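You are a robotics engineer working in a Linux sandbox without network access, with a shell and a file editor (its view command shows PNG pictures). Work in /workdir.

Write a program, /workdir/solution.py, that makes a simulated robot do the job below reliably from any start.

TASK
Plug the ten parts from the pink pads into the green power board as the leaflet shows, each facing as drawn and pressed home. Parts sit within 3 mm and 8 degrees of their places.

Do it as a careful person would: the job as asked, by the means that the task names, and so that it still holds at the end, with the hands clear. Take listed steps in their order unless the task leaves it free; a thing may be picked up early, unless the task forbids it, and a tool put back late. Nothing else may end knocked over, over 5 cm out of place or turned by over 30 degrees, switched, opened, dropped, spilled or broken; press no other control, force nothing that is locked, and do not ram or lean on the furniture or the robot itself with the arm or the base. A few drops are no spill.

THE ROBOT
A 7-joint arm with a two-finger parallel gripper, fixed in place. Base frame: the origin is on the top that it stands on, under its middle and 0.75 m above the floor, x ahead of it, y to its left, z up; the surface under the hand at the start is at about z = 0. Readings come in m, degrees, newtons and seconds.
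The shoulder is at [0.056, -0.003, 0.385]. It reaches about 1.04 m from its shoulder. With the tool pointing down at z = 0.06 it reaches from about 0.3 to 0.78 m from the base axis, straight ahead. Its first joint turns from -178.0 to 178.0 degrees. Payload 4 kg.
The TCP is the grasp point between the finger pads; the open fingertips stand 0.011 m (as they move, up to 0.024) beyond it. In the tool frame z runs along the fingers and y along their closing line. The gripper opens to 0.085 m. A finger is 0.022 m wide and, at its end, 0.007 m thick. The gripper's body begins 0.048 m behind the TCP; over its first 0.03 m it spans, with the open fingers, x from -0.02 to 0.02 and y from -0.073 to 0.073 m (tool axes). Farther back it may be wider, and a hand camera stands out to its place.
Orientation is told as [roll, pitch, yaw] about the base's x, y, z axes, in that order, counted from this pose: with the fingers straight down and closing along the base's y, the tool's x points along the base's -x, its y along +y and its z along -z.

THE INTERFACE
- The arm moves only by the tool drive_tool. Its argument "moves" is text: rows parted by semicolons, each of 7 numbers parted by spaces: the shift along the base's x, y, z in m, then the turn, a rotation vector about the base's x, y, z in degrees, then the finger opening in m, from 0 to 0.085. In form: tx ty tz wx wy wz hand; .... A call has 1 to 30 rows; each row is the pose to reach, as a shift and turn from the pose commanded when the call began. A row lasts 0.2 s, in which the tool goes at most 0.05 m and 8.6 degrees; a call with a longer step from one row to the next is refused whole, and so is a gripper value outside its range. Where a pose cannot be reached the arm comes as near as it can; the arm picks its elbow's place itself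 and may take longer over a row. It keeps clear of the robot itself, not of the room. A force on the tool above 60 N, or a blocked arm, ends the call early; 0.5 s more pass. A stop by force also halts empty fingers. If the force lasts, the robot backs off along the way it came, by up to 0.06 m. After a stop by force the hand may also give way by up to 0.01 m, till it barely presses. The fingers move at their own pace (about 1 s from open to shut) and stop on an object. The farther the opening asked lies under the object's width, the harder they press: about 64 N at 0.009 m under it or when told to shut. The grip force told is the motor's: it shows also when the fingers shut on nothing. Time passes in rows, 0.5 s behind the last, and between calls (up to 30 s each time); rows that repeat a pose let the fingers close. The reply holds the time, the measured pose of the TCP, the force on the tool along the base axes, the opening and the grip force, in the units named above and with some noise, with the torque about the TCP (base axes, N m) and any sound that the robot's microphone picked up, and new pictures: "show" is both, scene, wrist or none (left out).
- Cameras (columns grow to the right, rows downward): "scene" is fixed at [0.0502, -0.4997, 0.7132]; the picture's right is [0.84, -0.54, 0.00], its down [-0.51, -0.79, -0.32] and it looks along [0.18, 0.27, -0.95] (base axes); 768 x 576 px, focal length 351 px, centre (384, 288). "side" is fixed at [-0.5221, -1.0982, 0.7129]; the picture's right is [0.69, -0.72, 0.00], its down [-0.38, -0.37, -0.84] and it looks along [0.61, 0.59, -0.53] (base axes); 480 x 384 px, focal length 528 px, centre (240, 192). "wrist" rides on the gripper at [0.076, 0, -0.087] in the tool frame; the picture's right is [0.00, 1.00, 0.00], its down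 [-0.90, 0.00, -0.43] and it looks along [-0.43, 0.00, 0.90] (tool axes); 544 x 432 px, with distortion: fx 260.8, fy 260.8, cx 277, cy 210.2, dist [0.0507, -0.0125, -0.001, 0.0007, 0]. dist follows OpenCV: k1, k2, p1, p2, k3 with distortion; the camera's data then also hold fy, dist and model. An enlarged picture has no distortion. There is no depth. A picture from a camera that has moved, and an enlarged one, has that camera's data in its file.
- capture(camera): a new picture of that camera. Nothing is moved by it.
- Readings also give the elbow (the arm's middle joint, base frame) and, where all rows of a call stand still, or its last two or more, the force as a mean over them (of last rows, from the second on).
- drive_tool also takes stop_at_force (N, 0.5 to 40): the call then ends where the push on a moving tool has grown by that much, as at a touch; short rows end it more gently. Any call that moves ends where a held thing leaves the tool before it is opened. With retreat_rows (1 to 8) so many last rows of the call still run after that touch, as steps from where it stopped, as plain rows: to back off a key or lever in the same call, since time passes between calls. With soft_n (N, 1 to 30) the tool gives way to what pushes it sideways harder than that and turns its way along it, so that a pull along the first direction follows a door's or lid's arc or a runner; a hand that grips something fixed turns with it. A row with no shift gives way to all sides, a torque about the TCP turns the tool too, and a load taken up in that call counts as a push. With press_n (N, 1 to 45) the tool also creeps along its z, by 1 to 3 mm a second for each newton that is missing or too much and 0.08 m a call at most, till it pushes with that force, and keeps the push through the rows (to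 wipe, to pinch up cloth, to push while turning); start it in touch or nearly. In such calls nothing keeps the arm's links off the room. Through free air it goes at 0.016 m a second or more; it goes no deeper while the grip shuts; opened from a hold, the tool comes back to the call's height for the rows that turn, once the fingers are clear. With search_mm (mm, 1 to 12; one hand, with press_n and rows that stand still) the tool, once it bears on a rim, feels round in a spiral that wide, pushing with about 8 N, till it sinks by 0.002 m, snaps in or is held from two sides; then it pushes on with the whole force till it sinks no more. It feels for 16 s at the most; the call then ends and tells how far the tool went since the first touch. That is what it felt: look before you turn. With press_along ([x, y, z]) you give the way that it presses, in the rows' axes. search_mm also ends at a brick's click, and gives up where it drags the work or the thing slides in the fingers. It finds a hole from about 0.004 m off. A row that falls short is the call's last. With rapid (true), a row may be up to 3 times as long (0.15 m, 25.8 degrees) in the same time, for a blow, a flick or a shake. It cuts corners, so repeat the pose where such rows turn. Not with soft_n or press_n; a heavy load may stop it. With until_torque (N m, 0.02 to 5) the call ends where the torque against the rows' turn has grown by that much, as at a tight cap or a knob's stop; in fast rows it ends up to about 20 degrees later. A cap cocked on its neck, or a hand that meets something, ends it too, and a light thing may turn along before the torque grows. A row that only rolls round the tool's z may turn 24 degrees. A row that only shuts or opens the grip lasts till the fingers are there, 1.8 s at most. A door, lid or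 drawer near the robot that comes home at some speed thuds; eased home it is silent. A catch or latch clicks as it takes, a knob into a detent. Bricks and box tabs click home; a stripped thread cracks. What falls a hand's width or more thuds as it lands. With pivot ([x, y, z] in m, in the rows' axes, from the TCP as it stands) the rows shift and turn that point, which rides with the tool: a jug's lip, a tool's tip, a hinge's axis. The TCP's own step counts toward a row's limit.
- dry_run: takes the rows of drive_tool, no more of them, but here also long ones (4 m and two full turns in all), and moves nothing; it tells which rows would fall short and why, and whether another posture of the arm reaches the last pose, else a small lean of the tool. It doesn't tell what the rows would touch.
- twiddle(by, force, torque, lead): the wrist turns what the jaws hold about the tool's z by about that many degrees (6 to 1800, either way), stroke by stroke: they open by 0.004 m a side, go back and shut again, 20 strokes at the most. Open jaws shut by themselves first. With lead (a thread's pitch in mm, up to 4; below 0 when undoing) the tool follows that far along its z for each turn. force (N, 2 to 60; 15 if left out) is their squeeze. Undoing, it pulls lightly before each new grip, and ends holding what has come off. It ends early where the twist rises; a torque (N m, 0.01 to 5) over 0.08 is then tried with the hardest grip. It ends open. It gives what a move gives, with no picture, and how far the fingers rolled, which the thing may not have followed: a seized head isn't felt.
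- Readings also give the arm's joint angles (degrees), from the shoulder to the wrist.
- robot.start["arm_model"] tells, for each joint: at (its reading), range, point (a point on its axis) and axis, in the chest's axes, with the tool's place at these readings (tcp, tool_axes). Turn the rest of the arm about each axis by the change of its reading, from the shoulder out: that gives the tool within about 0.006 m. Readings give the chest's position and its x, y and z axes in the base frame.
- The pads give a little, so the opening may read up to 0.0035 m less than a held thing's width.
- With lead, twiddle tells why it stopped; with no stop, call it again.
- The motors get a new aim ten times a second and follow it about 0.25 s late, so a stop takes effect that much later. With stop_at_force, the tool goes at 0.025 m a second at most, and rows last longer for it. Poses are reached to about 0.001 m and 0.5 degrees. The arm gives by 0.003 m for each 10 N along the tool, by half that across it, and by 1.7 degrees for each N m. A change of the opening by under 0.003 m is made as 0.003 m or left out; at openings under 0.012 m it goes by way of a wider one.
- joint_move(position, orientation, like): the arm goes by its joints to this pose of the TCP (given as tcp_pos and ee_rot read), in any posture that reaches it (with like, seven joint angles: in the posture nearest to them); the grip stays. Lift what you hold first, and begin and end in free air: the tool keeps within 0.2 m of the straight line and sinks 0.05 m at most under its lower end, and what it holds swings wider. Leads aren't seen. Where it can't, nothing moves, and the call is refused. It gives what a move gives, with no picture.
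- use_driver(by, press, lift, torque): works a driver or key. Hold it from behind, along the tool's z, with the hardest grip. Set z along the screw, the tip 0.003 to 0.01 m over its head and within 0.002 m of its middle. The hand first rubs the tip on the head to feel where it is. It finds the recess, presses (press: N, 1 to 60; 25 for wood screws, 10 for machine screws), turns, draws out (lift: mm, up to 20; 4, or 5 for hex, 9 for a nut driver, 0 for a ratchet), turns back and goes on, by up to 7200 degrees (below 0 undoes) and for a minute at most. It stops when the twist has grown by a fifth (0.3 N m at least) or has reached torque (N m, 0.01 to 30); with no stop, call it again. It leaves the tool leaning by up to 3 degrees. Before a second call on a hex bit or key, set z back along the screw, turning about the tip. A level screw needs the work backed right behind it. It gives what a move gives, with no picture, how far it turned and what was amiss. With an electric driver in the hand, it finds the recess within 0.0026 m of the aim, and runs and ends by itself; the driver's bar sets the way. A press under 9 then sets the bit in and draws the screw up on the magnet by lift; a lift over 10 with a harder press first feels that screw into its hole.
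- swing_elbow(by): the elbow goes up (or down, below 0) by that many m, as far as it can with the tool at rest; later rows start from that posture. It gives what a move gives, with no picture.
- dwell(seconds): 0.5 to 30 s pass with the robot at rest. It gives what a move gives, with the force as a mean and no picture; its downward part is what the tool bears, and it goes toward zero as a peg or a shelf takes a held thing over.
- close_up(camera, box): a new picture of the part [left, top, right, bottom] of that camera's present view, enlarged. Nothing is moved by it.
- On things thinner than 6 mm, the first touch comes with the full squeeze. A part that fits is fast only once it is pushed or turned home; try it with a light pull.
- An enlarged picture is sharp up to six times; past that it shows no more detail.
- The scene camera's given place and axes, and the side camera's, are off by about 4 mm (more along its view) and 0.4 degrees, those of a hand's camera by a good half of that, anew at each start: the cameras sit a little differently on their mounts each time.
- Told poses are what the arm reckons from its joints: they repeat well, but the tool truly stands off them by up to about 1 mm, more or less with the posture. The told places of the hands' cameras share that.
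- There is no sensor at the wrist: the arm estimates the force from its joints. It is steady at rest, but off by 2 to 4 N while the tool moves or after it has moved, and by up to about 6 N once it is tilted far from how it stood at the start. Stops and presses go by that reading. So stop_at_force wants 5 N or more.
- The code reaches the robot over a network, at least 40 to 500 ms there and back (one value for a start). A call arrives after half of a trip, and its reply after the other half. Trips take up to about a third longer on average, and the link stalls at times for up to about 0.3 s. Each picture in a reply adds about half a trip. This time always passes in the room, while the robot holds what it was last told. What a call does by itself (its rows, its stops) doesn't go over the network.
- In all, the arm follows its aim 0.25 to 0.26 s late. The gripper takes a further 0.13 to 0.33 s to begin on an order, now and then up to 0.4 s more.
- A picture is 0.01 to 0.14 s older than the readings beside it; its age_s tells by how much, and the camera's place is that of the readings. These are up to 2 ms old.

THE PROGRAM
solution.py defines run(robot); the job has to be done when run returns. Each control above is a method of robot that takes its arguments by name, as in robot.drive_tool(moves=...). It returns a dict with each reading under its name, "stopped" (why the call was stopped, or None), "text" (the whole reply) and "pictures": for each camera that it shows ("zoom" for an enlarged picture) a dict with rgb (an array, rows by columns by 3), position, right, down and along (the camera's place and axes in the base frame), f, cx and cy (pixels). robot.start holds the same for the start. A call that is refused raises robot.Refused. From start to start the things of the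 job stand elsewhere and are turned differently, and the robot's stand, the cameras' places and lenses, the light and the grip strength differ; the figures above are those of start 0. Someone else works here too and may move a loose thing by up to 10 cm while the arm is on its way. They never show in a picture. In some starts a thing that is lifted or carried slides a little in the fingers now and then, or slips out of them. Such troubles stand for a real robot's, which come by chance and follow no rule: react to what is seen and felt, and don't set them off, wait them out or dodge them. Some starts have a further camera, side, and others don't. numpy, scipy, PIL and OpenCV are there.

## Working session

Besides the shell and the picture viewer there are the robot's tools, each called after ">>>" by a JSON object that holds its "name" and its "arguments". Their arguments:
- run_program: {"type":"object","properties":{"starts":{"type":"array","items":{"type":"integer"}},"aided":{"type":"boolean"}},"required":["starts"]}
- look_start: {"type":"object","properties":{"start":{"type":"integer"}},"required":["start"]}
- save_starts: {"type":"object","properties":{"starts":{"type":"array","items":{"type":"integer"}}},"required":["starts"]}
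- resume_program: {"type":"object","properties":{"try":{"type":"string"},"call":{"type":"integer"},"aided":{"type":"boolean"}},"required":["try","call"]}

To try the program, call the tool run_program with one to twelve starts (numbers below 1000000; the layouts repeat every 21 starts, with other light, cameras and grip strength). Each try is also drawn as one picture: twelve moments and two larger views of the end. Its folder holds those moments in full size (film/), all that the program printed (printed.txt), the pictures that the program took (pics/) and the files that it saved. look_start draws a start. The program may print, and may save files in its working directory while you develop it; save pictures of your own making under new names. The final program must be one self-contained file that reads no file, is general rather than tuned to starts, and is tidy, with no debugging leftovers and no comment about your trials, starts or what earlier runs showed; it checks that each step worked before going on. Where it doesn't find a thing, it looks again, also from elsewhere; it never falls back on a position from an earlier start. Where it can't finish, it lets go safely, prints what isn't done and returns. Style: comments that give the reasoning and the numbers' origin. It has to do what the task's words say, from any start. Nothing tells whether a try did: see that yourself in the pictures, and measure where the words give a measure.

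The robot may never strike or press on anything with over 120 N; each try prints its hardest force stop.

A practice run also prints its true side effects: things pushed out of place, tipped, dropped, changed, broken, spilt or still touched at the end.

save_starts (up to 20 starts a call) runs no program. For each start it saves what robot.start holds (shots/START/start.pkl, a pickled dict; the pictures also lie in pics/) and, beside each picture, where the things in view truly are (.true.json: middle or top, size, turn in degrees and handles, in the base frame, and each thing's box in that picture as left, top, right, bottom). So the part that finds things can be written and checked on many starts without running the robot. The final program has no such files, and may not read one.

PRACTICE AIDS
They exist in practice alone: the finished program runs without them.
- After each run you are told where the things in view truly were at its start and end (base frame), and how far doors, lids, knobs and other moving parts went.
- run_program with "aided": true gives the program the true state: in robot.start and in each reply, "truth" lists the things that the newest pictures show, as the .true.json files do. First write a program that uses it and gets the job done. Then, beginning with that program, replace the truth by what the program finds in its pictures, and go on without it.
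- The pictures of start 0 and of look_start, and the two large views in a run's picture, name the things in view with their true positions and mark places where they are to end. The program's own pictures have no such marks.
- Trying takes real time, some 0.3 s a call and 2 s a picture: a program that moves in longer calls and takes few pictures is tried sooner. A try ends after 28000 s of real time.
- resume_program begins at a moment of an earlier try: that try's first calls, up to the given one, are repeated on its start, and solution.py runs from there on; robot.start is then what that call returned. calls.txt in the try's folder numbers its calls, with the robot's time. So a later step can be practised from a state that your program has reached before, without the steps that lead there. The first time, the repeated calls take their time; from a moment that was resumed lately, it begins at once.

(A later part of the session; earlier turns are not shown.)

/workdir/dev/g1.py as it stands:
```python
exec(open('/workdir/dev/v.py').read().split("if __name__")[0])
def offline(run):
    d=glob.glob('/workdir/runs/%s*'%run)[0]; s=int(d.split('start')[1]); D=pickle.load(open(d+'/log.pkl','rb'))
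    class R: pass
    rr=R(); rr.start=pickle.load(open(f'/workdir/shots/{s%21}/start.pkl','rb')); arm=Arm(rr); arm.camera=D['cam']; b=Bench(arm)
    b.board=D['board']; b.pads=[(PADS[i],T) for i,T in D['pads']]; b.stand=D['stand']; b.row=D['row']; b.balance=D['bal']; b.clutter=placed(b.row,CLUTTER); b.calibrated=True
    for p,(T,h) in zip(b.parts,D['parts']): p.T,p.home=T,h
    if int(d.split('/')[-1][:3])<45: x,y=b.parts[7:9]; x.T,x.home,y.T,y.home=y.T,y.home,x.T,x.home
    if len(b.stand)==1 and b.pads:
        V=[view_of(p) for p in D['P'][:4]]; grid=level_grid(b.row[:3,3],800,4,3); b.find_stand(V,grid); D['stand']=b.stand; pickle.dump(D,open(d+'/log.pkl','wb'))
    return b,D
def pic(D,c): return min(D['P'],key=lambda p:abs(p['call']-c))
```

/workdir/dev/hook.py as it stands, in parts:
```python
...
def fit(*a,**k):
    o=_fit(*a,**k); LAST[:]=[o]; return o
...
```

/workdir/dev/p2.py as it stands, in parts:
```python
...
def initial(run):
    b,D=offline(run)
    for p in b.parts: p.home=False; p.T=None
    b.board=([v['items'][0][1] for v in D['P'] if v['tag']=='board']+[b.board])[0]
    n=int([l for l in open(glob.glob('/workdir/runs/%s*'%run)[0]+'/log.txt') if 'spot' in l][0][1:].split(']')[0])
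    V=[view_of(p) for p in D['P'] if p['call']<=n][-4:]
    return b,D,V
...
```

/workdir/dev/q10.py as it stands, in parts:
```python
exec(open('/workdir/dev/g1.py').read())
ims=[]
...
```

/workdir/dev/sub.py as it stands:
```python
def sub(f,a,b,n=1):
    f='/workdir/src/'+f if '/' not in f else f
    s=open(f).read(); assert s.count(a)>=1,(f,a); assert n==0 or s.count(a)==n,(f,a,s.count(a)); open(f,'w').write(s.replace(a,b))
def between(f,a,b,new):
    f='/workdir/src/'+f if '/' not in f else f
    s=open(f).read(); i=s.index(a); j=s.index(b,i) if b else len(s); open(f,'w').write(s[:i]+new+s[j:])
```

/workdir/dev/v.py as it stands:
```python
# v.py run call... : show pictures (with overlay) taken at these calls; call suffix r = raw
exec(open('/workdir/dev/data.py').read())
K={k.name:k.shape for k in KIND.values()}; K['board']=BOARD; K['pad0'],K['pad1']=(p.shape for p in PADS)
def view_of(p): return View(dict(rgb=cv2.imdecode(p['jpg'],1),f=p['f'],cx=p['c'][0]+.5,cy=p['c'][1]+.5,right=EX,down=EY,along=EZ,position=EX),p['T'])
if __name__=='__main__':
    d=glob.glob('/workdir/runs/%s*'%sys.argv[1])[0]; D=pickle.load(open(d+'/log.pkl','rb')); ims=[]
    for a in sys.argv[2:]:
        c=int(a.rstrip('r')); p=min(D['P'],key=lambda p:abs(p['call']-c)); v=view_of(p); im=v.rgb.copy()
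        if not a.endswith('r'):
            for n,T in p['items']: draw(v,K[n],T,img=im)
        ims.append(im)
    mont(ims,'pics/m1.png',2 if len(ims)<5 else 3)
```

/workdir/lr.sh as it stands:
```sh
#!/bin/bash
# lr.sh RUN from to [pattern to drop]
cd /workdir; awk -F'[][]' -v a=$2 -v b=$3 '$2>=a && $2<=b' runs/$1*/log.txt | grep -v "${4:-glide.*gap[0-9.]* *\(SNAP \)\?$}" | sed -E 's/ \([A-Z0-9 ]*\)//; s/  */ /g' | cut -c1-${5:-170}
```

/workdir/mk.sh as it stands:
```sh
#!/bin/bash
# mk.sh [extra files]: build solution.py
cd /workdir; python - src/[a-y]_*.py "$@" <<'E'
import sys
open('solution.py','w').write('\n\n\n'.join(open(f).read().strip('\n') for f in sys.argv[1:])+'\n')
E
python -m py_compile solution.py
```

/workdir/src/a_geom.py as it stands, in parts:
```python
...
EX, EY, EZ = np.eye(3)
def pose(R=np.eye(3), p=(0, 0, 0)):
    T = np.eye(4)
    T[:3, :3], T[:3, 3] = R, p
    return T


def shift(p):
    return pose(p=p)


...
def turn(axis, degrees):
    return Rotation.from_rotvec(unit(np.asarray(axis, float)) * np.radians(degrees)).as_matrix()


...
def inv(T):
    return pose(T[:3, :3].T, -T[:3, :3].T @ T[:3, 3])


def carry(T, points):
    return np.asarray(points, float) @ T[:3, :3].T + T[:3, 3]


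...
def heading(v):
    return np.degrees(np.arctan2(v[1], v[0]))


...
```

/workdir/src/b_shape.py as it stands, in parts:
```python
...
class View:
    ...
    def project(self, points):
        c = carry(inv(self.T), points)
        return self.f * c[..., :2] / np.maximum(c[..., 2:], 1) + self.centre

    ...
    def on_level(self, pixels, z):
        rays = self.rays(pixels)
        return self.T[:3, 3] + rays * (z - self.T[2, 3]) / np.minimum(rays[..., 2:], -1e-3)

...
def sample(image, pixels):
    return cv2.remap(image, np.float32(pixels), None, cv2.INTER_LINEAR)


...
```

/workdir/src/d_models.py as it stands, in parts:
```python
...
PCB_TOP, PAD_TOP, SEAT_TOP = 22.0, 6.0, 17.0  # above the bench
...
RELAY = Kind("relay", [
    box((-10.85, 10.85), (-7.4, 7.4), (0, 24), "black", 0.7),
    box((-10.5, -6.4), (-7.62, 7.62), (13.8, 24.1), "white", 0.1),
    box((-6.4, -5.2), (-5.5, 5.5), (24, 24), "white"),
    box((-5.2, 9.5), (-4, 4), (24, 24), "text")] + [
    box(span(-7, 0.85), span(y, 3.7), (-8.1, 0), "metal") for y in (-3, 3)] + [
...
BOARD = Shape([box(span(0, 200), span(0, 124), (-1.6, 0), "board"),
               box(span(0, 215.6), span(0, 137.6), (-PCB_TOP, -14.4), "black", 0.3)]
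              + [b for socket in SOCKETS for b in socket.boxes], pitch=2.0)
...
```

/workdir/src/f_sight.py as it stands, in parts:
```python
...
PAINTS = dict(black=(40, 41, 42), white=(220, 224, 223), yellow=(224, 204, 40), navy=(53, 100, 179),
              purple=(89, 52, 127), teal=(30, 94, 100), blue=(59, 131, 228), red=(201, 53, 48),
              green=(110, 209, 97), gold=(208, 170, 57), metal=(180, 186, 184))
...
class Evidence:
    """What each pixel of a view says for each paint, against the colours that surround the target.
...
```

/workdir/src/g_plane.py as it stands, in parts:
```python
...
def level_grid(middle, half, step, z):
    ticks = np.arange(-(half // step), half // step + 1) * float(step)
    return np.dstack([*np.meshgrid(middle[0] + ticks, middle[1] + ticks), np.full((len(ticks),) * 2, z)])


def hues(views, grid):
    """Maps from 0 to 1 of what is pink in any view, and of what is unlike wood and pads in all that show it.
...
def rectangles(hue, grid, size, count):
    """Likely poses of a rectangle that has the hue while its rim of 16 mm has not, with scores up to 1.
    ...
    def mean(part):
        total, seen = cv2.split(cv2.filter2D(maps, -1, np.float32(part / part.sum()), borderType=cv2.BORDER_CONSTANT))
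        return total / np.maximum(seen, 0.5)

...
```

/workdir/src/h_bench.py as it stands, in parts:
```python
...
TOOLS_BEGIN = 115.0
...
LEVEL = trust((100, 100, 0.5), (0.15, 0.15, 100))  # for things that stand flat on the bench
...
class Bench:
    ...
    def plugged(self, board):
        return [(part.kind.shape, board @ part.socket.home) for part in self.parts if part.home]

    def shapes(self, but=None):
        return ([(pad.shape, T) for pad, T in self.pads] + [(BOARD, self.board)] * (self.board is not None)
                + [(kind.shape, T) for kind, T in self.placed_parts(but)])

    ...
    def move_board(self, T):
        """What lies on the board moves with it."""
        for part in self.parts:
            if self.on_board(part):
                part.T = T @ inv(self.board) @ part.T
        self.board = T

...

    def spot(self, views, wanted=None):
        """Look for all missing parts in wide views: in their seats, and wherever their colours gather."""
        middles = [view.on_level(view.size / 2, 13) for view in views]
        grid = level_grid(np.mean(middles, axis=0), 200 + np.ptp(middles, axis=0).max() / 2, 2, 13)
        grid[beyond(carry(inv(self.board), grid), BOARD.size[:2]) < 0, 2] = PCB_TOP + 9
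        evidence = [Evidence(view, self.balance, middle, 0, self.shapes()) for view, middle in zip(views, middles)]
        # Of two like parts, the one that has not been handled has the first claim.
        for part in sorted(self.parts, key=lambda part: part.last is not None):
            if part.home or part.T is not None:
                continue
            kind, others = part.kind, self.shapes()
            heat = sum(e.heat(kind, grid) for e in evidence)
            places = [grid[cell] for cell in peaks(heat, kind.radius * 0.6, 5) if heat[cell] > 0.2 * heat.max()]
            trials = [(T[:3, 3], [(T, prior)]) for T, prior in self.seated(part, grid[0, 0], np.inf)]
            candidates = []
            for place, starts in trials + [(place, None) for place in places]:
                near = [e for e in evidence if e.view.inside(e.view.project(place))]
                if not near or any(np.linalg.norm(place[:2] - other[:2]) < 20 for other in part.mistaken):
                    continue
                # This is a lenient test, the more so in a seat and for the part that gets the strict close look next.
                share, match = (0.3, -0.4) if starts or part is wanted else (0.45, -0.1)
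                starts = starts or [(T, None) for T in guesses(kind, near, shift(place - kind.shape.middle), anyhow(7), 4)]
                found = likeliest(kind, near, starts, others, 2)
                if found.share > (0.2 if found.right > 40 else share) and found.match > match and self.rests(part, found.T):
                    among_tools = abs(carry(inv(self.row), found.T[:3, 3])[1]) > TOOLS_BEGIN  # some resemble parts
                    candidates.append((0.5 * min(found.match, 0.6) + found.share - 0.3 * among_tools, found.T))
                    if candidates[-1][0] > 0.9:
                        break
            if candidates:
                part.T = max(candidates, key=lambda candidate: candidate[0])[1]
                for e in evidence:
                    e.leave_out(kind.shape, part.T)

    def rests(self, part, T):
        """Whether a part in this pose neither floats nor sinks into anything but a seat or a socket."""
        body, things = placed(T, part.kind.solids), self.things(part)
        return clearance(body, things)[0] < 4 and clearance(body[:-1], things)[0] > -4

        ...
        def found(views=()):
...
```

View /workdir/pics/m1.png

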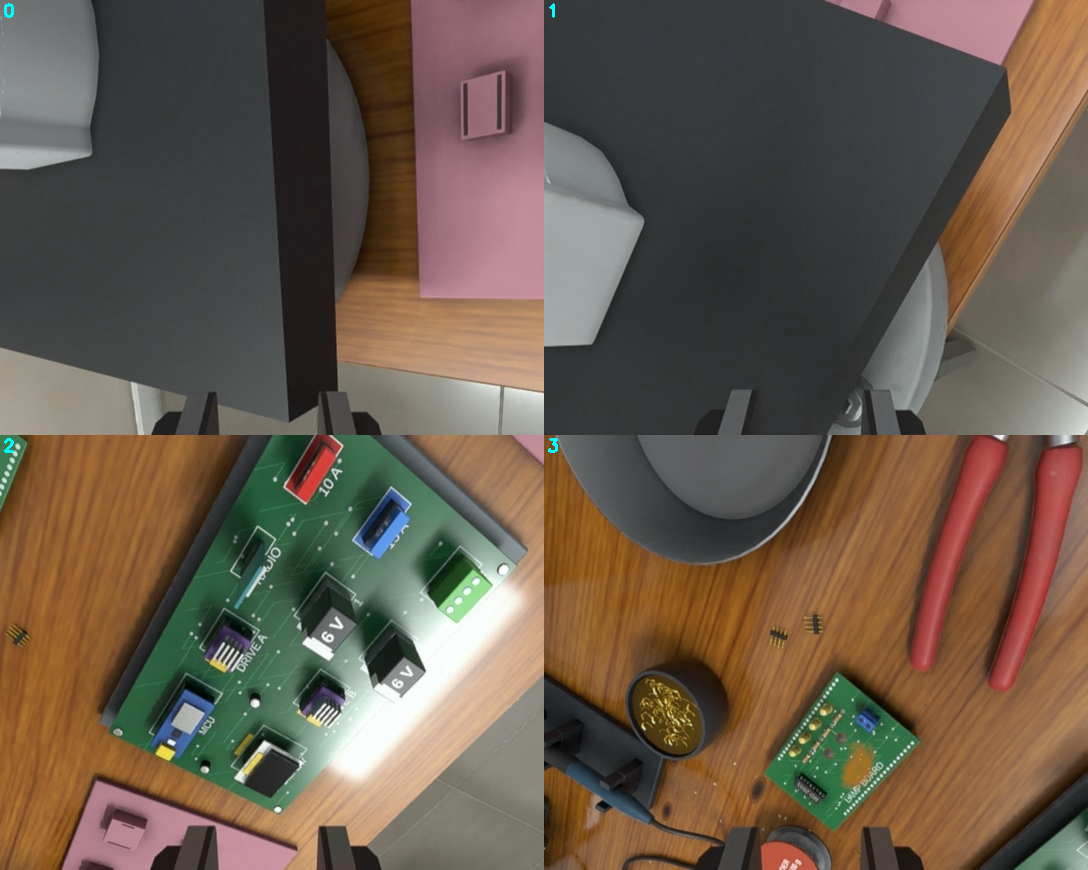

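```bash
cd /workdir && cat src/g_plane.py | sed -n 1,72p && cat > dev/q11.py <<'E'
exec(open('/workdir/dev/g1.py').read())
b,D=offline('050_start266'); P=[p for p in D['P'] if p['call']>815]; print([(p['call'],round(p['f'])) for p in P])
ov=[view_of(p) for p in P if p['f']<300][:2]
grid=level_grid(b.row[:3,3],360,3,PCB_TOP-4)
for T,s in rectangles(hues(ov,grid)[1],grid,(212,134),4): print((inv(b.board)@T)[:2,3].round(),round(heading((inv(b.board)@T)[:3,0])),round(s,2))
cv2.imwrite('pics/m1.png',np.hstack([o.rgb for o in ov]+[cv2.resize(np.uint8(np.nan_to_num(hues(ov,grid)[1])*255)[...,None].repeat(3,2),(432,432))])[...,::-1])
E
python dev/q11.py
```

```text
# ----------------------------------------------------------------------------
# Finding the big things roughly, by their hue in pictures laid flat onto the bench
# ----------------------------------------------------------------------------

def level_grid(middle, half, step, z):
    ticks = np.arange(-(half // step), half // step + 1) * float(step)
    return np.dstack([*np.meshgrid(middle[0] + ticks, middle[1] + ticks), np.full((len(ticks),) * 2, z)])


def hues(views, grid):
    """Maps from 0 to 1 of what is pink in any view, and of what is unlike wood and pads in all that show it.

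    Glare and the hand whiten or hide the wood, but in another place in each view.
    """
    pink, grey = np.zeros(grid.shape[:2], np.float32), np.full(grid.shape[:2], np.nan, np.float32)
    for view in views:
        pixels = view.project(grid)
        r, g, b = np.moveaxis(np.log(sample(cv2.GaussianBlur(view.rgb, (0, 0), 0.8), pixels) + np.float32(12)), -1, 0)
        # log(r / g) and log(b / g) are about 0.32 and 0.09 on the pads, 0.39 and -0.57 on the wood.
        pink = np.maximum(pink, np.clip(np.min([r - g - 0.12, 0.7 - r + g, b - g + 0.2], axis=0) / 0.1, 0, 1))
        grey = np.fmin(grey, np.where(view.inside(pixels), np.clip((0.29 - r + g) / 0.14, 0, 1), np.nan))
    return pink, grey


def peaks(heat, apart, count):
    """Rows and columns of the highest points of a map, some cells apart."""
    heat, found = heat.copy(), []
    for _ in range(count):
        row, column = np.unravel_index(heat.argmax(), heat.shape)
        found.append((row, column))
        cv2.circle(heat, (int(column), int(row)), int(apart), -1.0, -1)
    return found


def beyond(points, size):
    """How far points lie outside a rectangle about the origin (below 0: inside)."""
    return (np.abs(points[..., :2]) - np.divide(size, 2)).max(-1)


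def rectangles(hue, grid, size, count):
    """Likely poses of a rectangle that has the hue while its rim of 16 mm has not, with scores up to 1.

    Up to half of it may lie where the map is blank.
    """
    step = grid[0, 1, 0] - grid[0, 0, 0]
    offsets = level_grid((0, 0), np.hypot(*size) / 2 + 24, step, 0)
    yaws, scores = np.arange(0, 180, np.degrees(2 * step / max(size))), []
    maps = np.float32(np.dstack([np.nan_to_num(hue - 0.5), np.isfinite(hue)]))

    def mean(part):
        total, seen = cv2.split(cv2.filter2D(maps, -1, np.float32(part / part.sum()), borderType=cv2.BORDER_CONSTANT))
        return total / np.maximum(seen, 0.5)

    for yaw in yaws:
        out = beyond(offsets @ turn(EZ, yaw), size)
        scores.append((mean(out < 0) + mean(np.abs(out + 12) < 12)) / 2 - mean(np.abs(out - 8) < 8))
    best, way = np.max(scores, axis=0), np.argmax(scores, axis=0)
    return [(pose(turn(EZ, yaws[way[cell]]), grid[cell] * [1, 1, 0]), best[cell])
            for cell in peaks(best, 0.8 * min(size) / step, count)]


def find_pads(views, grid):
    """The two pads, or fewer. Glare makes some wood look pink in each view, so if need be each counts by itself."""
    found = []
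    for some in [views] + [[view] for view in reversed(views)]:
        for T, score in rectangles(hues(some, grid)[0], grid, (153, 153), 2):
            # A pad scores about 0.7, other things up to 0.35; the board lies between the pads.
            if score > 0.5 and all(np.linalg.norm(T - other) > 200 for other in found):
                found.append(T)
        if len(found) > 1:
            break
    return found[:2]
[(822, 441), (823, 1250), (826, 284), (828, 284), (831, 498), (834, 498), (836, 497), (838, 499), (841, 500), (844, 498), (847, 498), (850, 499)]
[ 1. 10.] 178 0.51
[ 31. 220.] -177 0.43
[-362.  -84.] 110 0.38
[ 261. -176.] -175 0.37Traceback (most recent call last):
  File "/workdir/dev/q11.py", line 6, in <module>
    cv2.imwrite('pics/m1.png',np.hstack([o.rgb for o in ov]+[cv2.resize(np.uint8(np.nan_to_num(hues(ov,grid)[1])*255)[...,None].repeat(3,2),(432,432))])[...,::-1])
                              ~~~~~~~~~^^^^^^^^^^^^^^^^^^^^^^^^^^^^^^^^^^^^^^^^^^^^^^^^^^^^^^^^^^^^^^^^^^^^^^^^^^^^^^^^^^^^^^^^^^^^^^^^^^^^^^^^^^^^^^^^^
    return _nx.concatenate(arrs, 1, dtype=dtype, casting=casting)
           ~~~~~~~~~~~~~~~^^^^^^^^^^^^^^^^^^^^^^^^^^^^^^^^^^^^^^^
ValueError: all the input array dimensions except for the concatenation axis must match exactly, but along dimension 0, the array at index 0 has size 435 and the array at index 2 has size 432
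```

View /workdir/pics/m1.png

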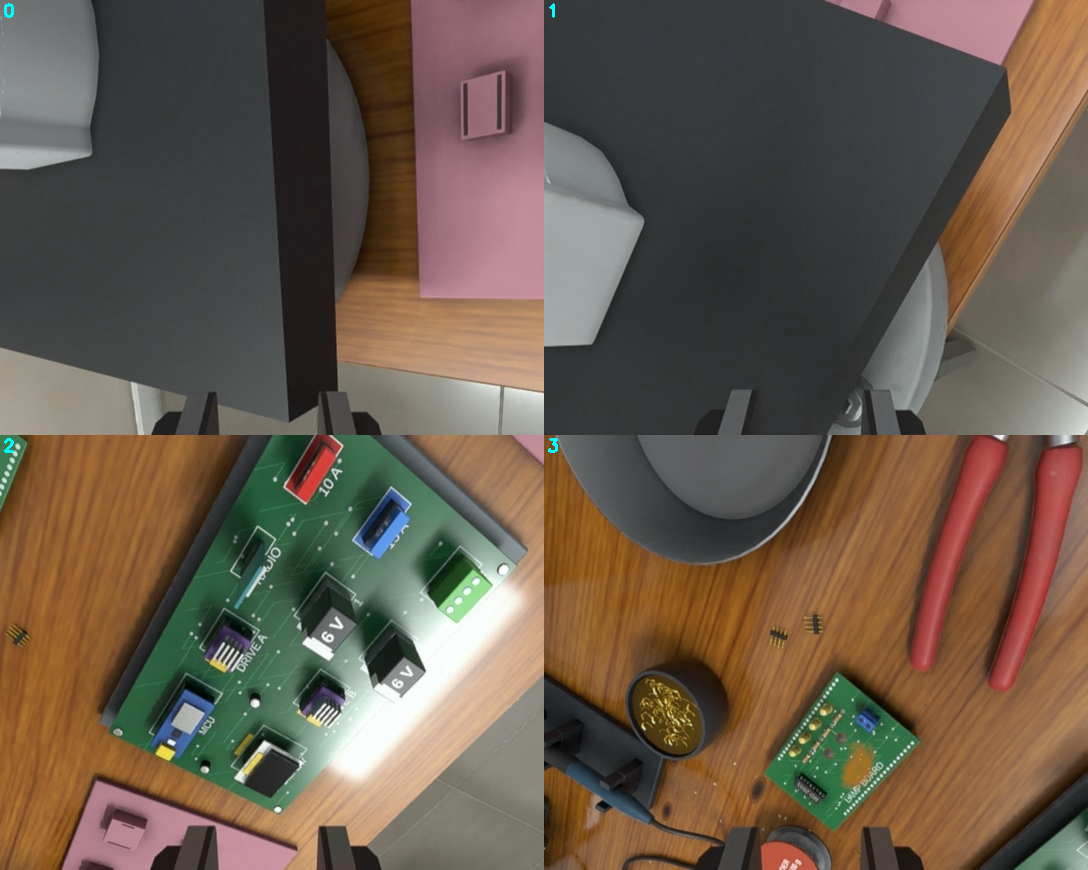

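```bash
cd /workdir && cat > dev/q11.py <<'E'
exec(open('/workdir/dev/g1.py').read())
b,D=offline('050_start266'); P=[p for p in D['P'] if p['call']>815]
ov=[view_of(p) for p in P if p['f']<300][:2]
grid=level_grid(b.row[:3,3],360,3,PCB_TOP-4)
rough=shift(PCB_TOP*EZ)@rectangles(hues(ov,grid)[1],grid,(212,134),4)[0][0]
for c in (831,834):
    v=view_of(pic(D,c)); t=time.time()
    print(c,'known %.2f'%fit(BOARD,b.board,[v],(8,5,3,1.5),(b.board,LEVEL/25),b.plugged(b.board))[1])
    for half in(0,180):
      for yaw in (0,3,-3):
        o=[]
        for a in (0,6,-6,12,-12):
            T=rough@pose(turn(EZ,half+yaw),(0,a,0)); U,s=fit(BOARD,T,[v],(8,5,3,1.5),(T,LEVEL/25),b.plugged(T)); o.append('%.2f/%3.0f'%(s,np.linalg.norm(U-b.board)))
        print(half,yaw,*o)
    print(time.time()-t)
E
python dev/q11.py
```

```text
831 known 0.50
0 0 0.16/ 11 0.16/  8 0.13/ 16 0.29/  3 0.19/ 25
0 3 0.16/ 11 0.14/  7 0.14/ 13 0.31/  3 0.19/ 25
0 -3 0.13/ 12 0.14/  8 0.15/ 19 0.18/  5 0.18/ 25
180 0 0.22/ 10 0.21/  2 0.15/ 16 0.51/  2 0.19/ 24
180 3 0.18/ 10 0.46/  2 0.20/ 13 0.50/  2 0.17/ 24
180 -3 0.17/  9 0.21/  2 0.14/ 18 0.49/  2 0.19/ 24
1.9060299396514893
834 known 0.52
0 0 0.14/ 11 0.17/  7 0.18/ 18 0.32/  4 0.16/ 25
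0 3 0.17/ 11 0.17/  9 0.17/ 16 0.32/  4 0.16/ 23
0 -3 0.14/ 11 0.13/  7 0.12/ 17 0.19/  9 0.13/ 26
180 0 0.27/  9 0.51/  1 0.12/ 19 0.50/  1 0.15/ 24
180 3 0.27/  9 0.51/  1 0.15/ 20 0.51/  1 0.14/ 24
180 -3 0.19/ 11 0.26/  5 0.11/ 19 0.48/  2 0.11/ 23
1.8394134044647217
```

```bash
cd /workdir && cat > dev/e1.py <<'E'
exec(open('dev/sub.py').read())
between('h_bench.py','''            starts = [rough @ pose(turn(EZ, half + yaw), (0, aside, 0))''','''            if share > 0.4:
                self.move_board(T)''','''            # Glare beside the board can put the rough place off by 10 mm.
            starts = [rough @ pose(turn(EZ, half + yaw), (along, aside, 0))
                      for half, yaw, along, aside in itertools.product((0, 180), (-2, 2), (-6, 0, 6), range(-12, 13, 6))]
            T, share = max((fit(BOARD, T, [view], (8, 5, 3, 1.5), (T, LEVEL / 25), self.plugged(T))
                            for T in starts for view in views), key=lambda found: found[1])
''')
E
python dev/e1.py; ./mk.sh; ./lr.sh 050_start268 340 484 | cut -c1-110 | grep -v "held\|  board"; sed -n 1,203p src/f_sight.py; python dev/v.py 050_start268 31r 34r 376r 379r 383r 478
```

```text
[347] PUSH relay (-0.2,0.1)7.7@2 6.7@4 6.1@8 5.7@12 4.2@15 3.7@19 (-0.1,-0.1)-0.5@16 (-0.1,-0.0)-0.5@2 SNAP
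[348] grip 21.0 -> 20.9 0N F [1.1,0.5,3.2]
[350] insert done
[351] board [0.3,0.2,0.0] 0.74
[352] shows_home relay True 0.80 [0.0,-0.1,-0.0,0.4,0.2,-0.0]
[366] board [31.6,-463.6,22.0] -7.0
[379] spot missing ['relay']
[383] spot missing ['relay']
[389] spot missing []
[395] inspect relay False -0.21/0.22 [51.7,-507.1,34.5]
[395] spot missing []
[400] inspect relay False -0.56/0.33 [54.1,-506.5,43.9]
[400] spot missing []
[411] inspect relay False -0.01/0.57 [60.4,-505.7,22.5]
[417] spot missing ['relay']
[422] spot missing ['relay']
[427] spot missing ['relay']
[433] spot missing ['relay']
[438] spot missing ['relay']
[443] spot missing ['relay']
[448] spot missing ['relay']
[448] recovered
[463] board [31.6,-463.9,22.0] -6.9
[475] spot missing []
[482] inspect relay True 0.73/0.80 [78.5,-736.5,9.1]
[483] pad 0.66 [-0.8,-0.3,-0.7]
[483] PLAN relay at [78.5,-736.5,9.1] tilt85 TWO>90 33s w32.0 bite5.4 ax2 lean 42/35 camup tip [-2.1,3.4,8.0]
[484] grip 38.0 -> 37.7 0N F [1.9,-0.4,3.1]
# ----------------------------------------------------------------------------
# Finding a part's pose from its colours
# ----------------------------------------------------------------------------

# Colours in a picture that is balanced so that the pads come out as PINK.
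PINK, WOOD = (170, 120, 132), (150, 100, 45)
PAINTS = dict(black=(40, 41, 42), white=(220, 224, 223), yellow=(224, 204, 40), navy=(53, 100, 179),
              purple=(89, 52, 127), teal=(30, 94, 100), blue=(59, 131, 228), red=(201, 53, 48),
              green=(110, 209, 97), gold=(208, 170, 57), metal=(180, 186, 184))
BLACK, *SHINY = (list(PAINTS).index(name) for name in ("black", "gold", "metal"))
SURE = 2.0  # the most that one pixel may say for or against a colour (a log of odds)
BINS = (48, 48, 16)


def colour_bins(rgb):
    """Bin by the logs of red / green, blue / green and brightness: shade shifts only the last."""
    r, g, b = np.moveaxis(np.log(np.minimum(rgb, 300) + 12), -1, 0)  # the 12 calms the grain of dark pixels
    index = [(r - g + 1.2) / 3, (b - g + 1.6) / 3, (np.maximum(np.maximum(r, g), b) - 2.6) / 3.2]
    return np.ravel_multi_index([(v * n).astype(int) for v, n in zip(index, BINS)], BINS, mode="clip")


def density(rgb, blur):
    counts = np.bincount(colour_bins(rgb).ravel(), minlength=np.prod(BINS)).reshape(BINS)
    return gaussian_filter(counts / max(counts.sum(), 1), blur, mode="nearest").ravel()


@functools.cache
def paint_densities():
    """How each paint may look: lit directly or by what the pads and the wood throw back, with gloss or glare."""
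    def linear(colour):
        return (np.array(colour) / 255) ** 2.2

    where, direct, strength, glaring, sheen = np.random.default_rng(0).random((5, 30000, 1))
    bounce = 0.5 * np.where(where < 0.7, linear(PINK), linear(WOOD))
    light = (bounce + direct ** 0.7 * (1 - bounce)) * 0.45 * 3.7 ** strength
    gloss = np.where(glaring < 0.12, 0.5 * sheen ** 2, light * (0.007 + 0.032 * sheen))
    return np.array([density(255 * (linear(paint) * light + gloss) ** (1 / 2.2), (1, 1, 0.6)) for paint in PAINTS.values()])


@functools.cache
def paint_numbers(shape):
    """Each box's place in PAINTS, or one past the end for colours that tell nothing."""
    return np.array([list(PAINTS).index(b[2]) if b[2] in PAINTS else len(PAINTS) for b in shape.boxes])


class Evidence:
    """What each pixel of a view says for each paint, against the colours that surround the target.

    Pixels within `radius` of the target do not count as surroundings. Those that show one of the
    other shapes say nothing, unless it is a pad or the bare board, which no part resembles.
    """

    def __init__(self, view, balance, target, radius=0, others=()):
        self.view, self.eye = view, view.T[:3, 3]
        depth = carry(inv(view.T), target)[2]
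        self.scale = max(round(0.4 * view.f / depth), 1)  # pixels of about 0.4 mm are fine enough
        self.grain = self.scale * depth / view.f
        w, h = view.size // self.scale
        rgb = cv2.resize(view.rgb[:h * self.scale, :w * self.scale], (w, h), interpolation=cv2.INTER_AREA) * balance
        self.pixels = (np.dstack(np.meshgrid(np.arange(w), np.arange(h))) + 0.5) * self.scale - 0.5
        self.depth, self.taken, self.says = np.full((h, w), np.inf), np.zeros((h, w), bool), np.zeros((h, w))
        for shape, T in others:
            self.leave_out(shape, T)
        far = np.linalg.norm(self.pixels - view.project(target), axis=2) * depth / view.f > radius
        around = rgb[far & ~self.taken][::3]
        usual = density(np.concatenate([around * shade for shade in (1, 1, 0.7, 0.5, 0.35)]), (0.8, 0.8, 0.8))
        odds = (paint_densities() + 1e-5) / (usual + 0.03 * paint_densities().sum(0) + 4e-5)
        odds[SHINY] = 0.5 + 0.5 * odds[SHINY]  # these often mirror their surroundings
        # So do glossy black faces, dimly: no dark pixel (under about 80) speaks against black.
        dark = np.arange(len(usual)) % BINS[2] <= 9
        odds[BLACK, dark] = np.maximum(odds[BLACK, dark], 1)
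        table = np.c_[np.clip(np.log(odds), -SURE, SURE).T / SURE, np.zeros(len(usual))]
        self.says = np.float32(table)[colour_bins(rgb)]
        self.says[self.taken] = self.says[[0, -1]] = self.says[:, [0, -1]] = 0

    def leave_out(self, shape, T):
        cells, boxes, far = self.covered(shape, T)
        self.depth[cells] = far
        self.taken[cells] = np.array([b[2] not in ("pink", "board") for b in shape.boxes])[boxes]
        self.says[self.taken] = 0

    def covered(self, shape, T):
        """The cells in which a shape shows in front of the others, which of its boxes shows there, and how far."""
        corners = self.view.project(carry(T, shape.corners)) / self.scale
        (left, top), (right, bottom) = np.clip([corners.min(0), corners.max(0) + 2], 0, 1e4).astype(int)
        back, window = inv(T), np.s_[top:bottom, left:right]
        first, far = shape.hit(carry(back, self.eye), self.view.rays(self.pixels[window]) @ back[:3, :3].T)
        rows, columns = np.nonzero(far < self.depth[window])
        return (rows + top, columns + left), first[rows, columns], far[rows, columns]

    def rate(self, shape, T):
        """How much of a shape's picture (mm2) has the right colours, less how much has wrong ones; and its area."""
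        cells, boxes, _ = self.covered(shape, T)
        paints = paint_numbers(shape)[boxes]
        counts = np.where(np.isin(paints, SHINY), 0.3, paints < len(PAINTS)) * ~self.taken[cells]
        return np.array([self.says[(*cells, paints)].sum(), counts.sum()]) * self.grain ** 2

    def rate_many(self, shape, R, middles):
        """The first figure of rate, roughly, for many turns and places of the shape's middle."""
        ways, points, boxes, areas = shape.aspects
        aspect = (np.float32(np.einsum("nij,ni->nj", R, self.eye - middles)) @ ways.T).argmax(1)
        back = inv(self.view.T)
        c = points[aspect] @ np.float32(back[:3, :3] @ R).transpose(0, 2, 1) + np.float32(carry(back, middles))[:, None]
        h, w, n = self.says.shape
        column, row = (np.clip((c[..., k] / c[..., 2] * self.view.f + self.view.centre[k] + 0.5) / self.scale,
                               0, most - 1).astype(int) for k, most in enumerate((w, h)))
        said = self.says.ravel()[(row * w + column) * n + paint_numbers(shape)[boxes][aspect]]
        return said.mean(1) * areas[aspect]

    def heat(self, kind, grid):
        """How much more of each of a kind's telling colours shows at each point of a level grid than around it."""
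        cells = (self.view.project(grid) + 0.5) / self.scale - 0.5
        blur = 0.5 * kind.radius / (grid[0, 1, 0] - grid[0, 0, 0])
        shares = []
        for name in kind.tells:
            shown = sample(np.maximum(self.says[..., list(PAINTS).index(name)], 0) ** 2, cells)
            shares.append(cv2.GaussianBlur(shown, (0, 0), blur) - 1.5 * cv2.GaussianBlur(shown, (0, 0), 3 * blur))
        return np.prod(np.maximum(shares, 0), axis=0) ** (1 / len(shares))


def guesses(kind, evidence, T, spread, most=8):
    """Distinct likely poses near T, by hill climbing from many random ones.

    spread holds, as rows, the shifts (mm) and turns (radians) by which the pose may be off; turns
    of a radian or more mean that the part may lie any way up.
    """
    shape, chance = kind.shape, np.random.default_rng(0)
    tumbled = np.abs(spread[:, 3:]).max() >= 1

    def rated(R, p):
        return R, p, sum(e.rate_many(shape, R, p) for e in evidence)

    def shaken(R, p, mm, degrees):
        sizes = np.maximum(np.linalg.norm(spread[:, :3], axis=1) / mm, np.linalg.norm(spread[:, 3:], axis=1) / np.radians(degrees))
        steps = chance.normal(size=(len(p), len(spread))) @ (spread / np.maximum(sizes, 1)[:, None])
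        return rated(Rotation.from_rotvec(steps[:, 3:]).as_matrix() @ R, p + steps[:, :3])

    def climbed(R, p, score, rounds, mm, degrees):
        for _ in range(rounds):
            new = shaken(R, p, mm, degrees)
            better = new[2] > score
            R[better], p[better], score[better] = (values[better] for values in new)
        return R, p, score

    def best(R, p, score, count, degrees):
        order = np.argsort(-score)[:600]
        likeness = np.max([R[order].reshape(-1, 9) @ (R[order] @ S[:3, :3]).reshape(-1, 9).T for S in kind.turns], axis=0)
        order = order[~np.triu(likeness > 1 + 2 * np.cos(np.radians(degrees)) + 1e-6, 1).any(0)][:count]
        return R[order], p[order], score[order]

    R, p, score = shaken(T[:3, :3], np.tile(carry(T, shape.middle), (3000, 1)), 100, 360)
    if tumbled:
        # Once the place is roughly known, spend the guesses on the turn.
        p = np.median(p[np.argsort(-score)[:40]], axis=0) + chance.normal(0, 2, (8000, 3))
        found = climbed(*best(*rated(Rotation.random(len(p), chance).as_matrix(), p), 500, 0), 12, 1.2, 8)
        found = best(*climbed(*best(*found, 120, 15), 20, 0.7, 5), 30, 25)
        # A boxy part looks much the same after quarter turns about its body, so try those of the best too.
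        R, p, _ = best(*found, 6, 25)
        turned = R[:, None] @ Rotation.create_group("O").as_matrix()
        p = p[:, None] + (R[:, None] - turned) @ (kind.body - shape.middle)
        found = map(np.concatenate, zip(found, rated(turned.reshape(-1, 3, 3), p.reshape(-1, 3))))
    else:
        found = best(R, p, score, 100, 0)
    apart = 20 if tumbled else 5
    R, p, score = best(*climbed(*best(*climbed(*found, 25, 0.7, 5), 24, apart), 50, 0.3, 2.5), most, apart)
    return [pose(r, c - r @ shape.middle) for r, c, s in zip(R, p, score) if s >= score[0] - 0.3 * abs(score[0])]


class Sighting:
    """A pose fitted to the edges, with how well the colours match (-1 to 1) and the share of edges met."""

    def __init__(self, kind, evidence, T, others, prior=None):
        self.T, self.share = fit(kind.shape, T, [e.view for e in evidence], (2, 1.2, 0.6), prior, others)
        self.right, self.area = sum(e.rate(kind.shape, self.T) for e in evidence)
        self.match, self.prior = self.right / (self.area + 20), prior


def likeliest(kind, evidence, starts, others, shakes=0):
    """The best of the fits from these (pose, prior) pairs; shaking it gets it out of near misses."""
    def merit(s):
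        return 0.6 * s.right / most + s.share

    found = [Sighting(kind, evidence, T, others, prior) for T, prior in starts]
    most, chance = max(max(abs(s.right) for s in found), 1), np.random.default_rng(0)
    best = max(found, key=merit)
    for count in range(shakes):
        if count > 3 and best.share > 0.72:
            break
        size = (1 + count % 2) * np.array([0.4, 0.4, 0.4, 0.08, 0.08, 0.08])
        T = nudged(best.T @ shift(kind.body), chance.normal(0, size)) @ shift(-kind.body)
        best = max(best, Sighting(kind, evidence, T, others, best.prior), key=merit)
    return best


def anyhow(mm):
    return np.diag([mm, mm, mm, 3, 3, 3.0])


def trust(mm, degrees):
    """The inverse covariance of a pose that is good to so much along, and about, each axis."""
    return np.diag(1 / np.r_[np.broadcast_to(mm, 3), np.radians(np.broadcast_to(degrees, 3))] ** 2)
```

View /workdir/pics/m1.png

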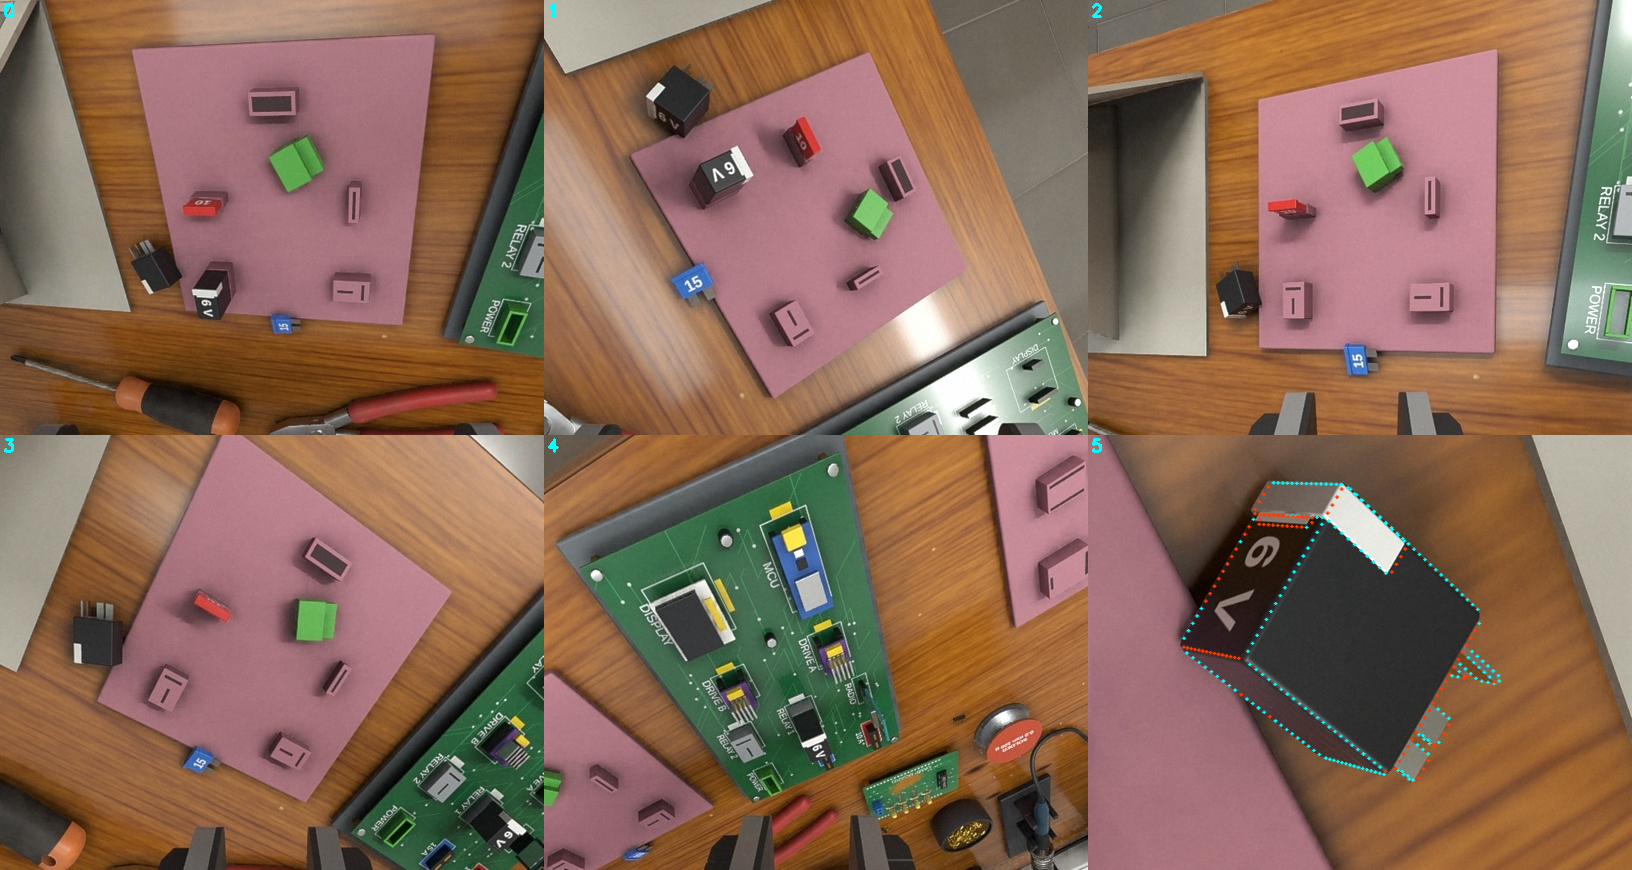

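```bash
cd /workdir && cat > dev/q12.py <<'E'
exec(open('/workdir/dev/g1.py').read())
b,D=offline('050_start268')
for p in b.parts[6:]: p.home=False; p.T=None
V=[view_of(p) for p in D['P'] if p['call']<=379][-4:]
_l=likeliest
def likeliest(kind,near,starts,others,n):
    f=_l(kind,near,starts,others,n)
    if kind is RELAY: print(len(near),len(starts),carry(f.T,kind.shape.middle).round(),'%.2f %.2f right %.0f'%(f.share,f.match,f.right),b.rests(b.parts[6],f.T))
    return f
_p=peaks
def peaks(heat,apart,count):
    o=_p(heat,apart,count); H.append((heat,o)); return o
H=[]
b.spot(V); print([p.T is None for p in b.parts])
heat,o=H[0]; print([(c,round(heat[c],3)) for c in o])
middles=[v.on_level(v.size/2,13) for v in V]; grid=level_grid(np.mean(middles,axis=0),200+np.ptp(middles,axis=0).max()/2,2,13)
c=np.unravel_index(np.linalg.norm(grid[...,:2]-[86,-733],axis=2).argmin(),heat.shape); print(c,heat[c[0]-5:c[0]+5,c[1]-5:c[1]+5].max())
for v,m in zip(V[2:],middles[2:]):
    e=Evidence(v,b.balance,m,0,b.shapes()); cells=(v.project(grid)+.5)/e.scale-.5
    for n in('black','white'):
        s=sample(np.maximum(e.says[...,list(PAINTS).index(n)],0)**2,cells); blur=.5*RELAY.radius/2
        print(n,[cv2.GaussianBlur(s,(0,0),k*blur)[c].round(3) for k in(1,3)])
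E
python dev/q12.py
```

```text
2 1 [  95. -601.   22.] 0.28 -0.92 right -685 False
2 1 [  95. -602.   23.] 0.23 -0.92 right -699 False
2 1 [  94. -688.   21.] 0.36 -0.92 right -738 False
2 1 [  95. -688.   22.] 0.31 -0.92 right -731 True
1 4 [ 190. -317.   13.] 0.29 0.34 right 117 False
2 4 [ 168. -166.   19.] 0.25 0.44 right 77 True
2 1 [ 146. -281.    3.] 0.13 -0.09 right -53 False
2 4 [ 195. -609.   -5.] 0.37 0.40 right 168 False
2 4 [ 178. -692.    5.] 0.18 -0.24 right -109 False
[False, False, False, False, False, False, False, False, False, False]
[((np.int64(264), np.int64(279)), np.float32(0.169)), ((np.int64(328), np.int64(261)), np.float32(0.151)), ((np.int64(283), np.int64(253)), np.float32(0.141)), ((np.int64(120), np.int64(264)), np.float32(0.118)), ((np.int64(73), np.int64(269)), np.float32(0.118))]
(np.int64(56), np.int64(227)) 0.0
black [np.float32(0.502), np.float32(0.08)]
white [np.float32(0.03), np.float32(0.164)]
black [np.float32(0.499), np.float32(0.078)]
white [np.float32(0.029), np.float32(0.064)]
```

```bash
cd /workdir && cat > dev/q13.py <<'E'
exec(open('/workdir/dev/p2.py').read().split("if __name__")[0])
import json
tot=0
for d in sorted(sum([glob.glob('/workdir/runs/%s*'%a) for a in sys.argv[1:]],[])):
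    run=d.split('/')[-1]; b,D,V=initial(run); t=time.time(); b.spot(V); bad=[]
    s=int(run.split('start')[1])%21
    for i,p in enumerate(b.parts):
        seen=[v['items'][0][1] for v in D['P'] if v['tag']=='insp' and v['items'][0][0]==p.kind.name]
        if p.T is None: bad.append(p.kind.name+'?')
        elif min(np.linalg.norm(carry(T,p.kind.shape.middle)-carry(p.T,p.kind.shape.middle)) for T in seen)>10: bad.append(p.kind.name+r0(p.T) if 0 else p.kind.name+str(p.T[:3,3].round()))
    print(run[-3:],bad,'%.0fs'%(time.time()-t),end=' | ',flush=True)
E
python dev/q13.py 048 049 050; echo; cat > dev/e1.py <<'E'
exec(open('dev/sub.py').read())
sub('f_sight.py','''        return np.prod(np.maximum(shares, 0), axis=0) ** (1 / len(shares))''','''        # Its main colour has to show; the small patches of the others may be hidden or outshone.
        return (np.maximum(shares[0], 0) * np.maximum(shares[1:], 0.02).prod(0)) ** (1 / len(shares))''')
sub('h_bench.py','''            heat = sum(e.heat(kind, grid) for e in evidence)
''','''            heat = sum(e.heat(kind, grid) for e in evidence) * np.where(self.among_tools(grid), 0.5, 1)
''')
sub('h_bench.py','''                    among_tools = abs(carry(inv(self.row), found.T[:3, 3])[1]) > TOOLS_BEGIN  # some resemble parts
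                    candidates.append((0.5 * min(found.match, 0.6) + found.share - 0.3 * among_tools, found.T))''','''                    candidates.append((0.5 * min(found.match, 0.6) + found.share - 0.3 * self.among_tools(place), found.T))''')
sub('h_bench.py','''    def spot(self, views, wanted=None):''','''    def among_tools(self, places):
        """Some of the tools resemble parts, so what is seen there counts for less."""
        return np.abs(carry(inv(self.row), places)[..., 1]) > TOOLS_BEGIN

    def spot(self, views, wanted=None):''')
E
python dev/e1.py; ./mk.sh;  python dev/q13.py 048 049 050
```

```text
252 ['relay?', 'terminal plug[  28. -627.   13.]'] 8s | 253 ['driver?', 'blue fuse?'] 8s | 254 [] 8s | 255 [] 8s | 256 [] 8s | 258 [] 8s | 260 [] 8s | 261 [] 9s | 262 [] 8s | 263 [] 8s | 264 [] 7s | 277 [] 9s | 265 [] 9s | 266 [] 8s | 267 [] 10s | 268 ['relay?'] 7s | 269 [] 8s | 271 [] 7s | 
252 ['relay?', 'terminal plug[  28. -627.   13.]'] 10s | 253 ['driver?', 'blue fuse?'] 12s | 254 [] 9s | 255 [] 11s | 256 [] 10s | 258 [] 12s | 260 [] 11s | 261 [] 11s | 262 [] 10s | 263 [] 11s | 264 [] 10s | 277 [] 12s | 265 [] 10s | 266 [] 11s | 267 [] 12s | 268 [] 10s | 269 [] 9s | 271 [] 9s | 
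```

```bash
cd /workdir && for r in 048_start252 048_start253; do grep "spot missing" runs/$r/log.txt | head -3; done; grep -h "spot missing \['" runs/04[789]*/log.txt | wc -l; python dev/v.py 048_start253 26r 29r 32r 35r; grep -n "inspect" runs/048_start253/log.txt | grep "driver\|blue" | head -4
```

```text
[33] spot missing []
[546] spot missing []
[37] spot missing ['driver (DRIVE B)']
[206] spot missing []
37
55:[134] inspect driver (DRIVE A) True 0.72/0.83 [152.9,-91.6,17.2]
85:[212] inspect driver (DRIVE B) True 0.75/0.79 [213.7,-186.5,14.2]
105:[245] inspect driver (DRIVE B) True 0.80/0.74 [415.2,-432.4,14.4]
244:[505] inspect blue fuse (15 A) True 0.58/0.78 [413.0,-368.0,1.9]
```

View /workdir/pics/m1.png

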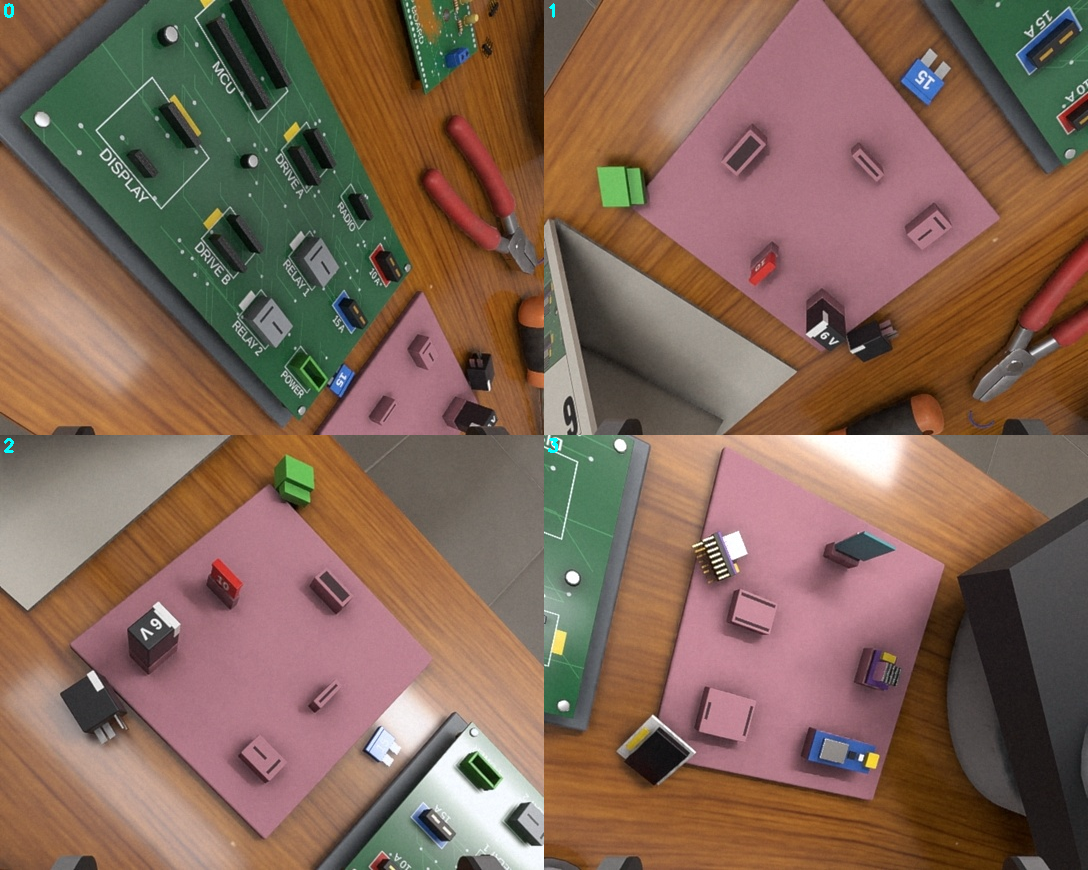

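```bash
cd /workdir && ./lr.sh 050_start266 163 217 "" 150; python dev/v.py 050_start266 $(awk -F'[][]' '$2>=175 && $2<=219 && /held/{printf "%s ",$2}' runs/050_start266/log.txt) 225 227
```

```text
[165] PUSH display (0.3,-0.3)6.2@3 4.9@6 4.7@10 4.5@15 3.9@21 [0/3.9] 2.1@23 [0/2.1] (0.2,0.0)-0.8@20 (0.2,0.0)-0.8@0 SNAP
[166] grip 40.0 -> 40.4 0N F [-0.6,1.4,0.2]
[168] insert done
[169] board [0.0,-0.0,0.2] 0.68
[170] shows_home display True 0.77 [0.3,-0.1,-0.3,0.6,-0.2,0.1]
[175] inspect driver True 0.45/0.82 [17.5,-252.5,16.6]
[176] pad 0.70 [0.4,0.6,-1.0]
[176] PLAN driver at [17.5,-252.5,16.6] tilt0 dir 2s w11.4 bite9.9 ax1 lean 0/0 camdn tip [2.0,0.0,5.0]
[177] grip 17.4 -> 17.5 0N F [-1.4,1.1,0.8]
[187] grip 0.0 -> 11.6 72N F [-1.7,0.8,1.5]
[192] draw_out done
[192] pick done
[193] held [-0.3,0.1,0.5] [0.7,0.1,0.0] 0.66 grip 11.6 72N
[196] board [-0.8,-0.2,-0.3] 0.70
[197] held [-0.3,0.2,0.5] [0.5,-0.1,0.1] 0.65 grip 11.2 72N
[199] board [-0.1,0.1,-0.1] 0.69
[200] held [-0.3,0.2,0.5] [0.6,-0.2,0.1] 0.67 grip 11.2 71N
```

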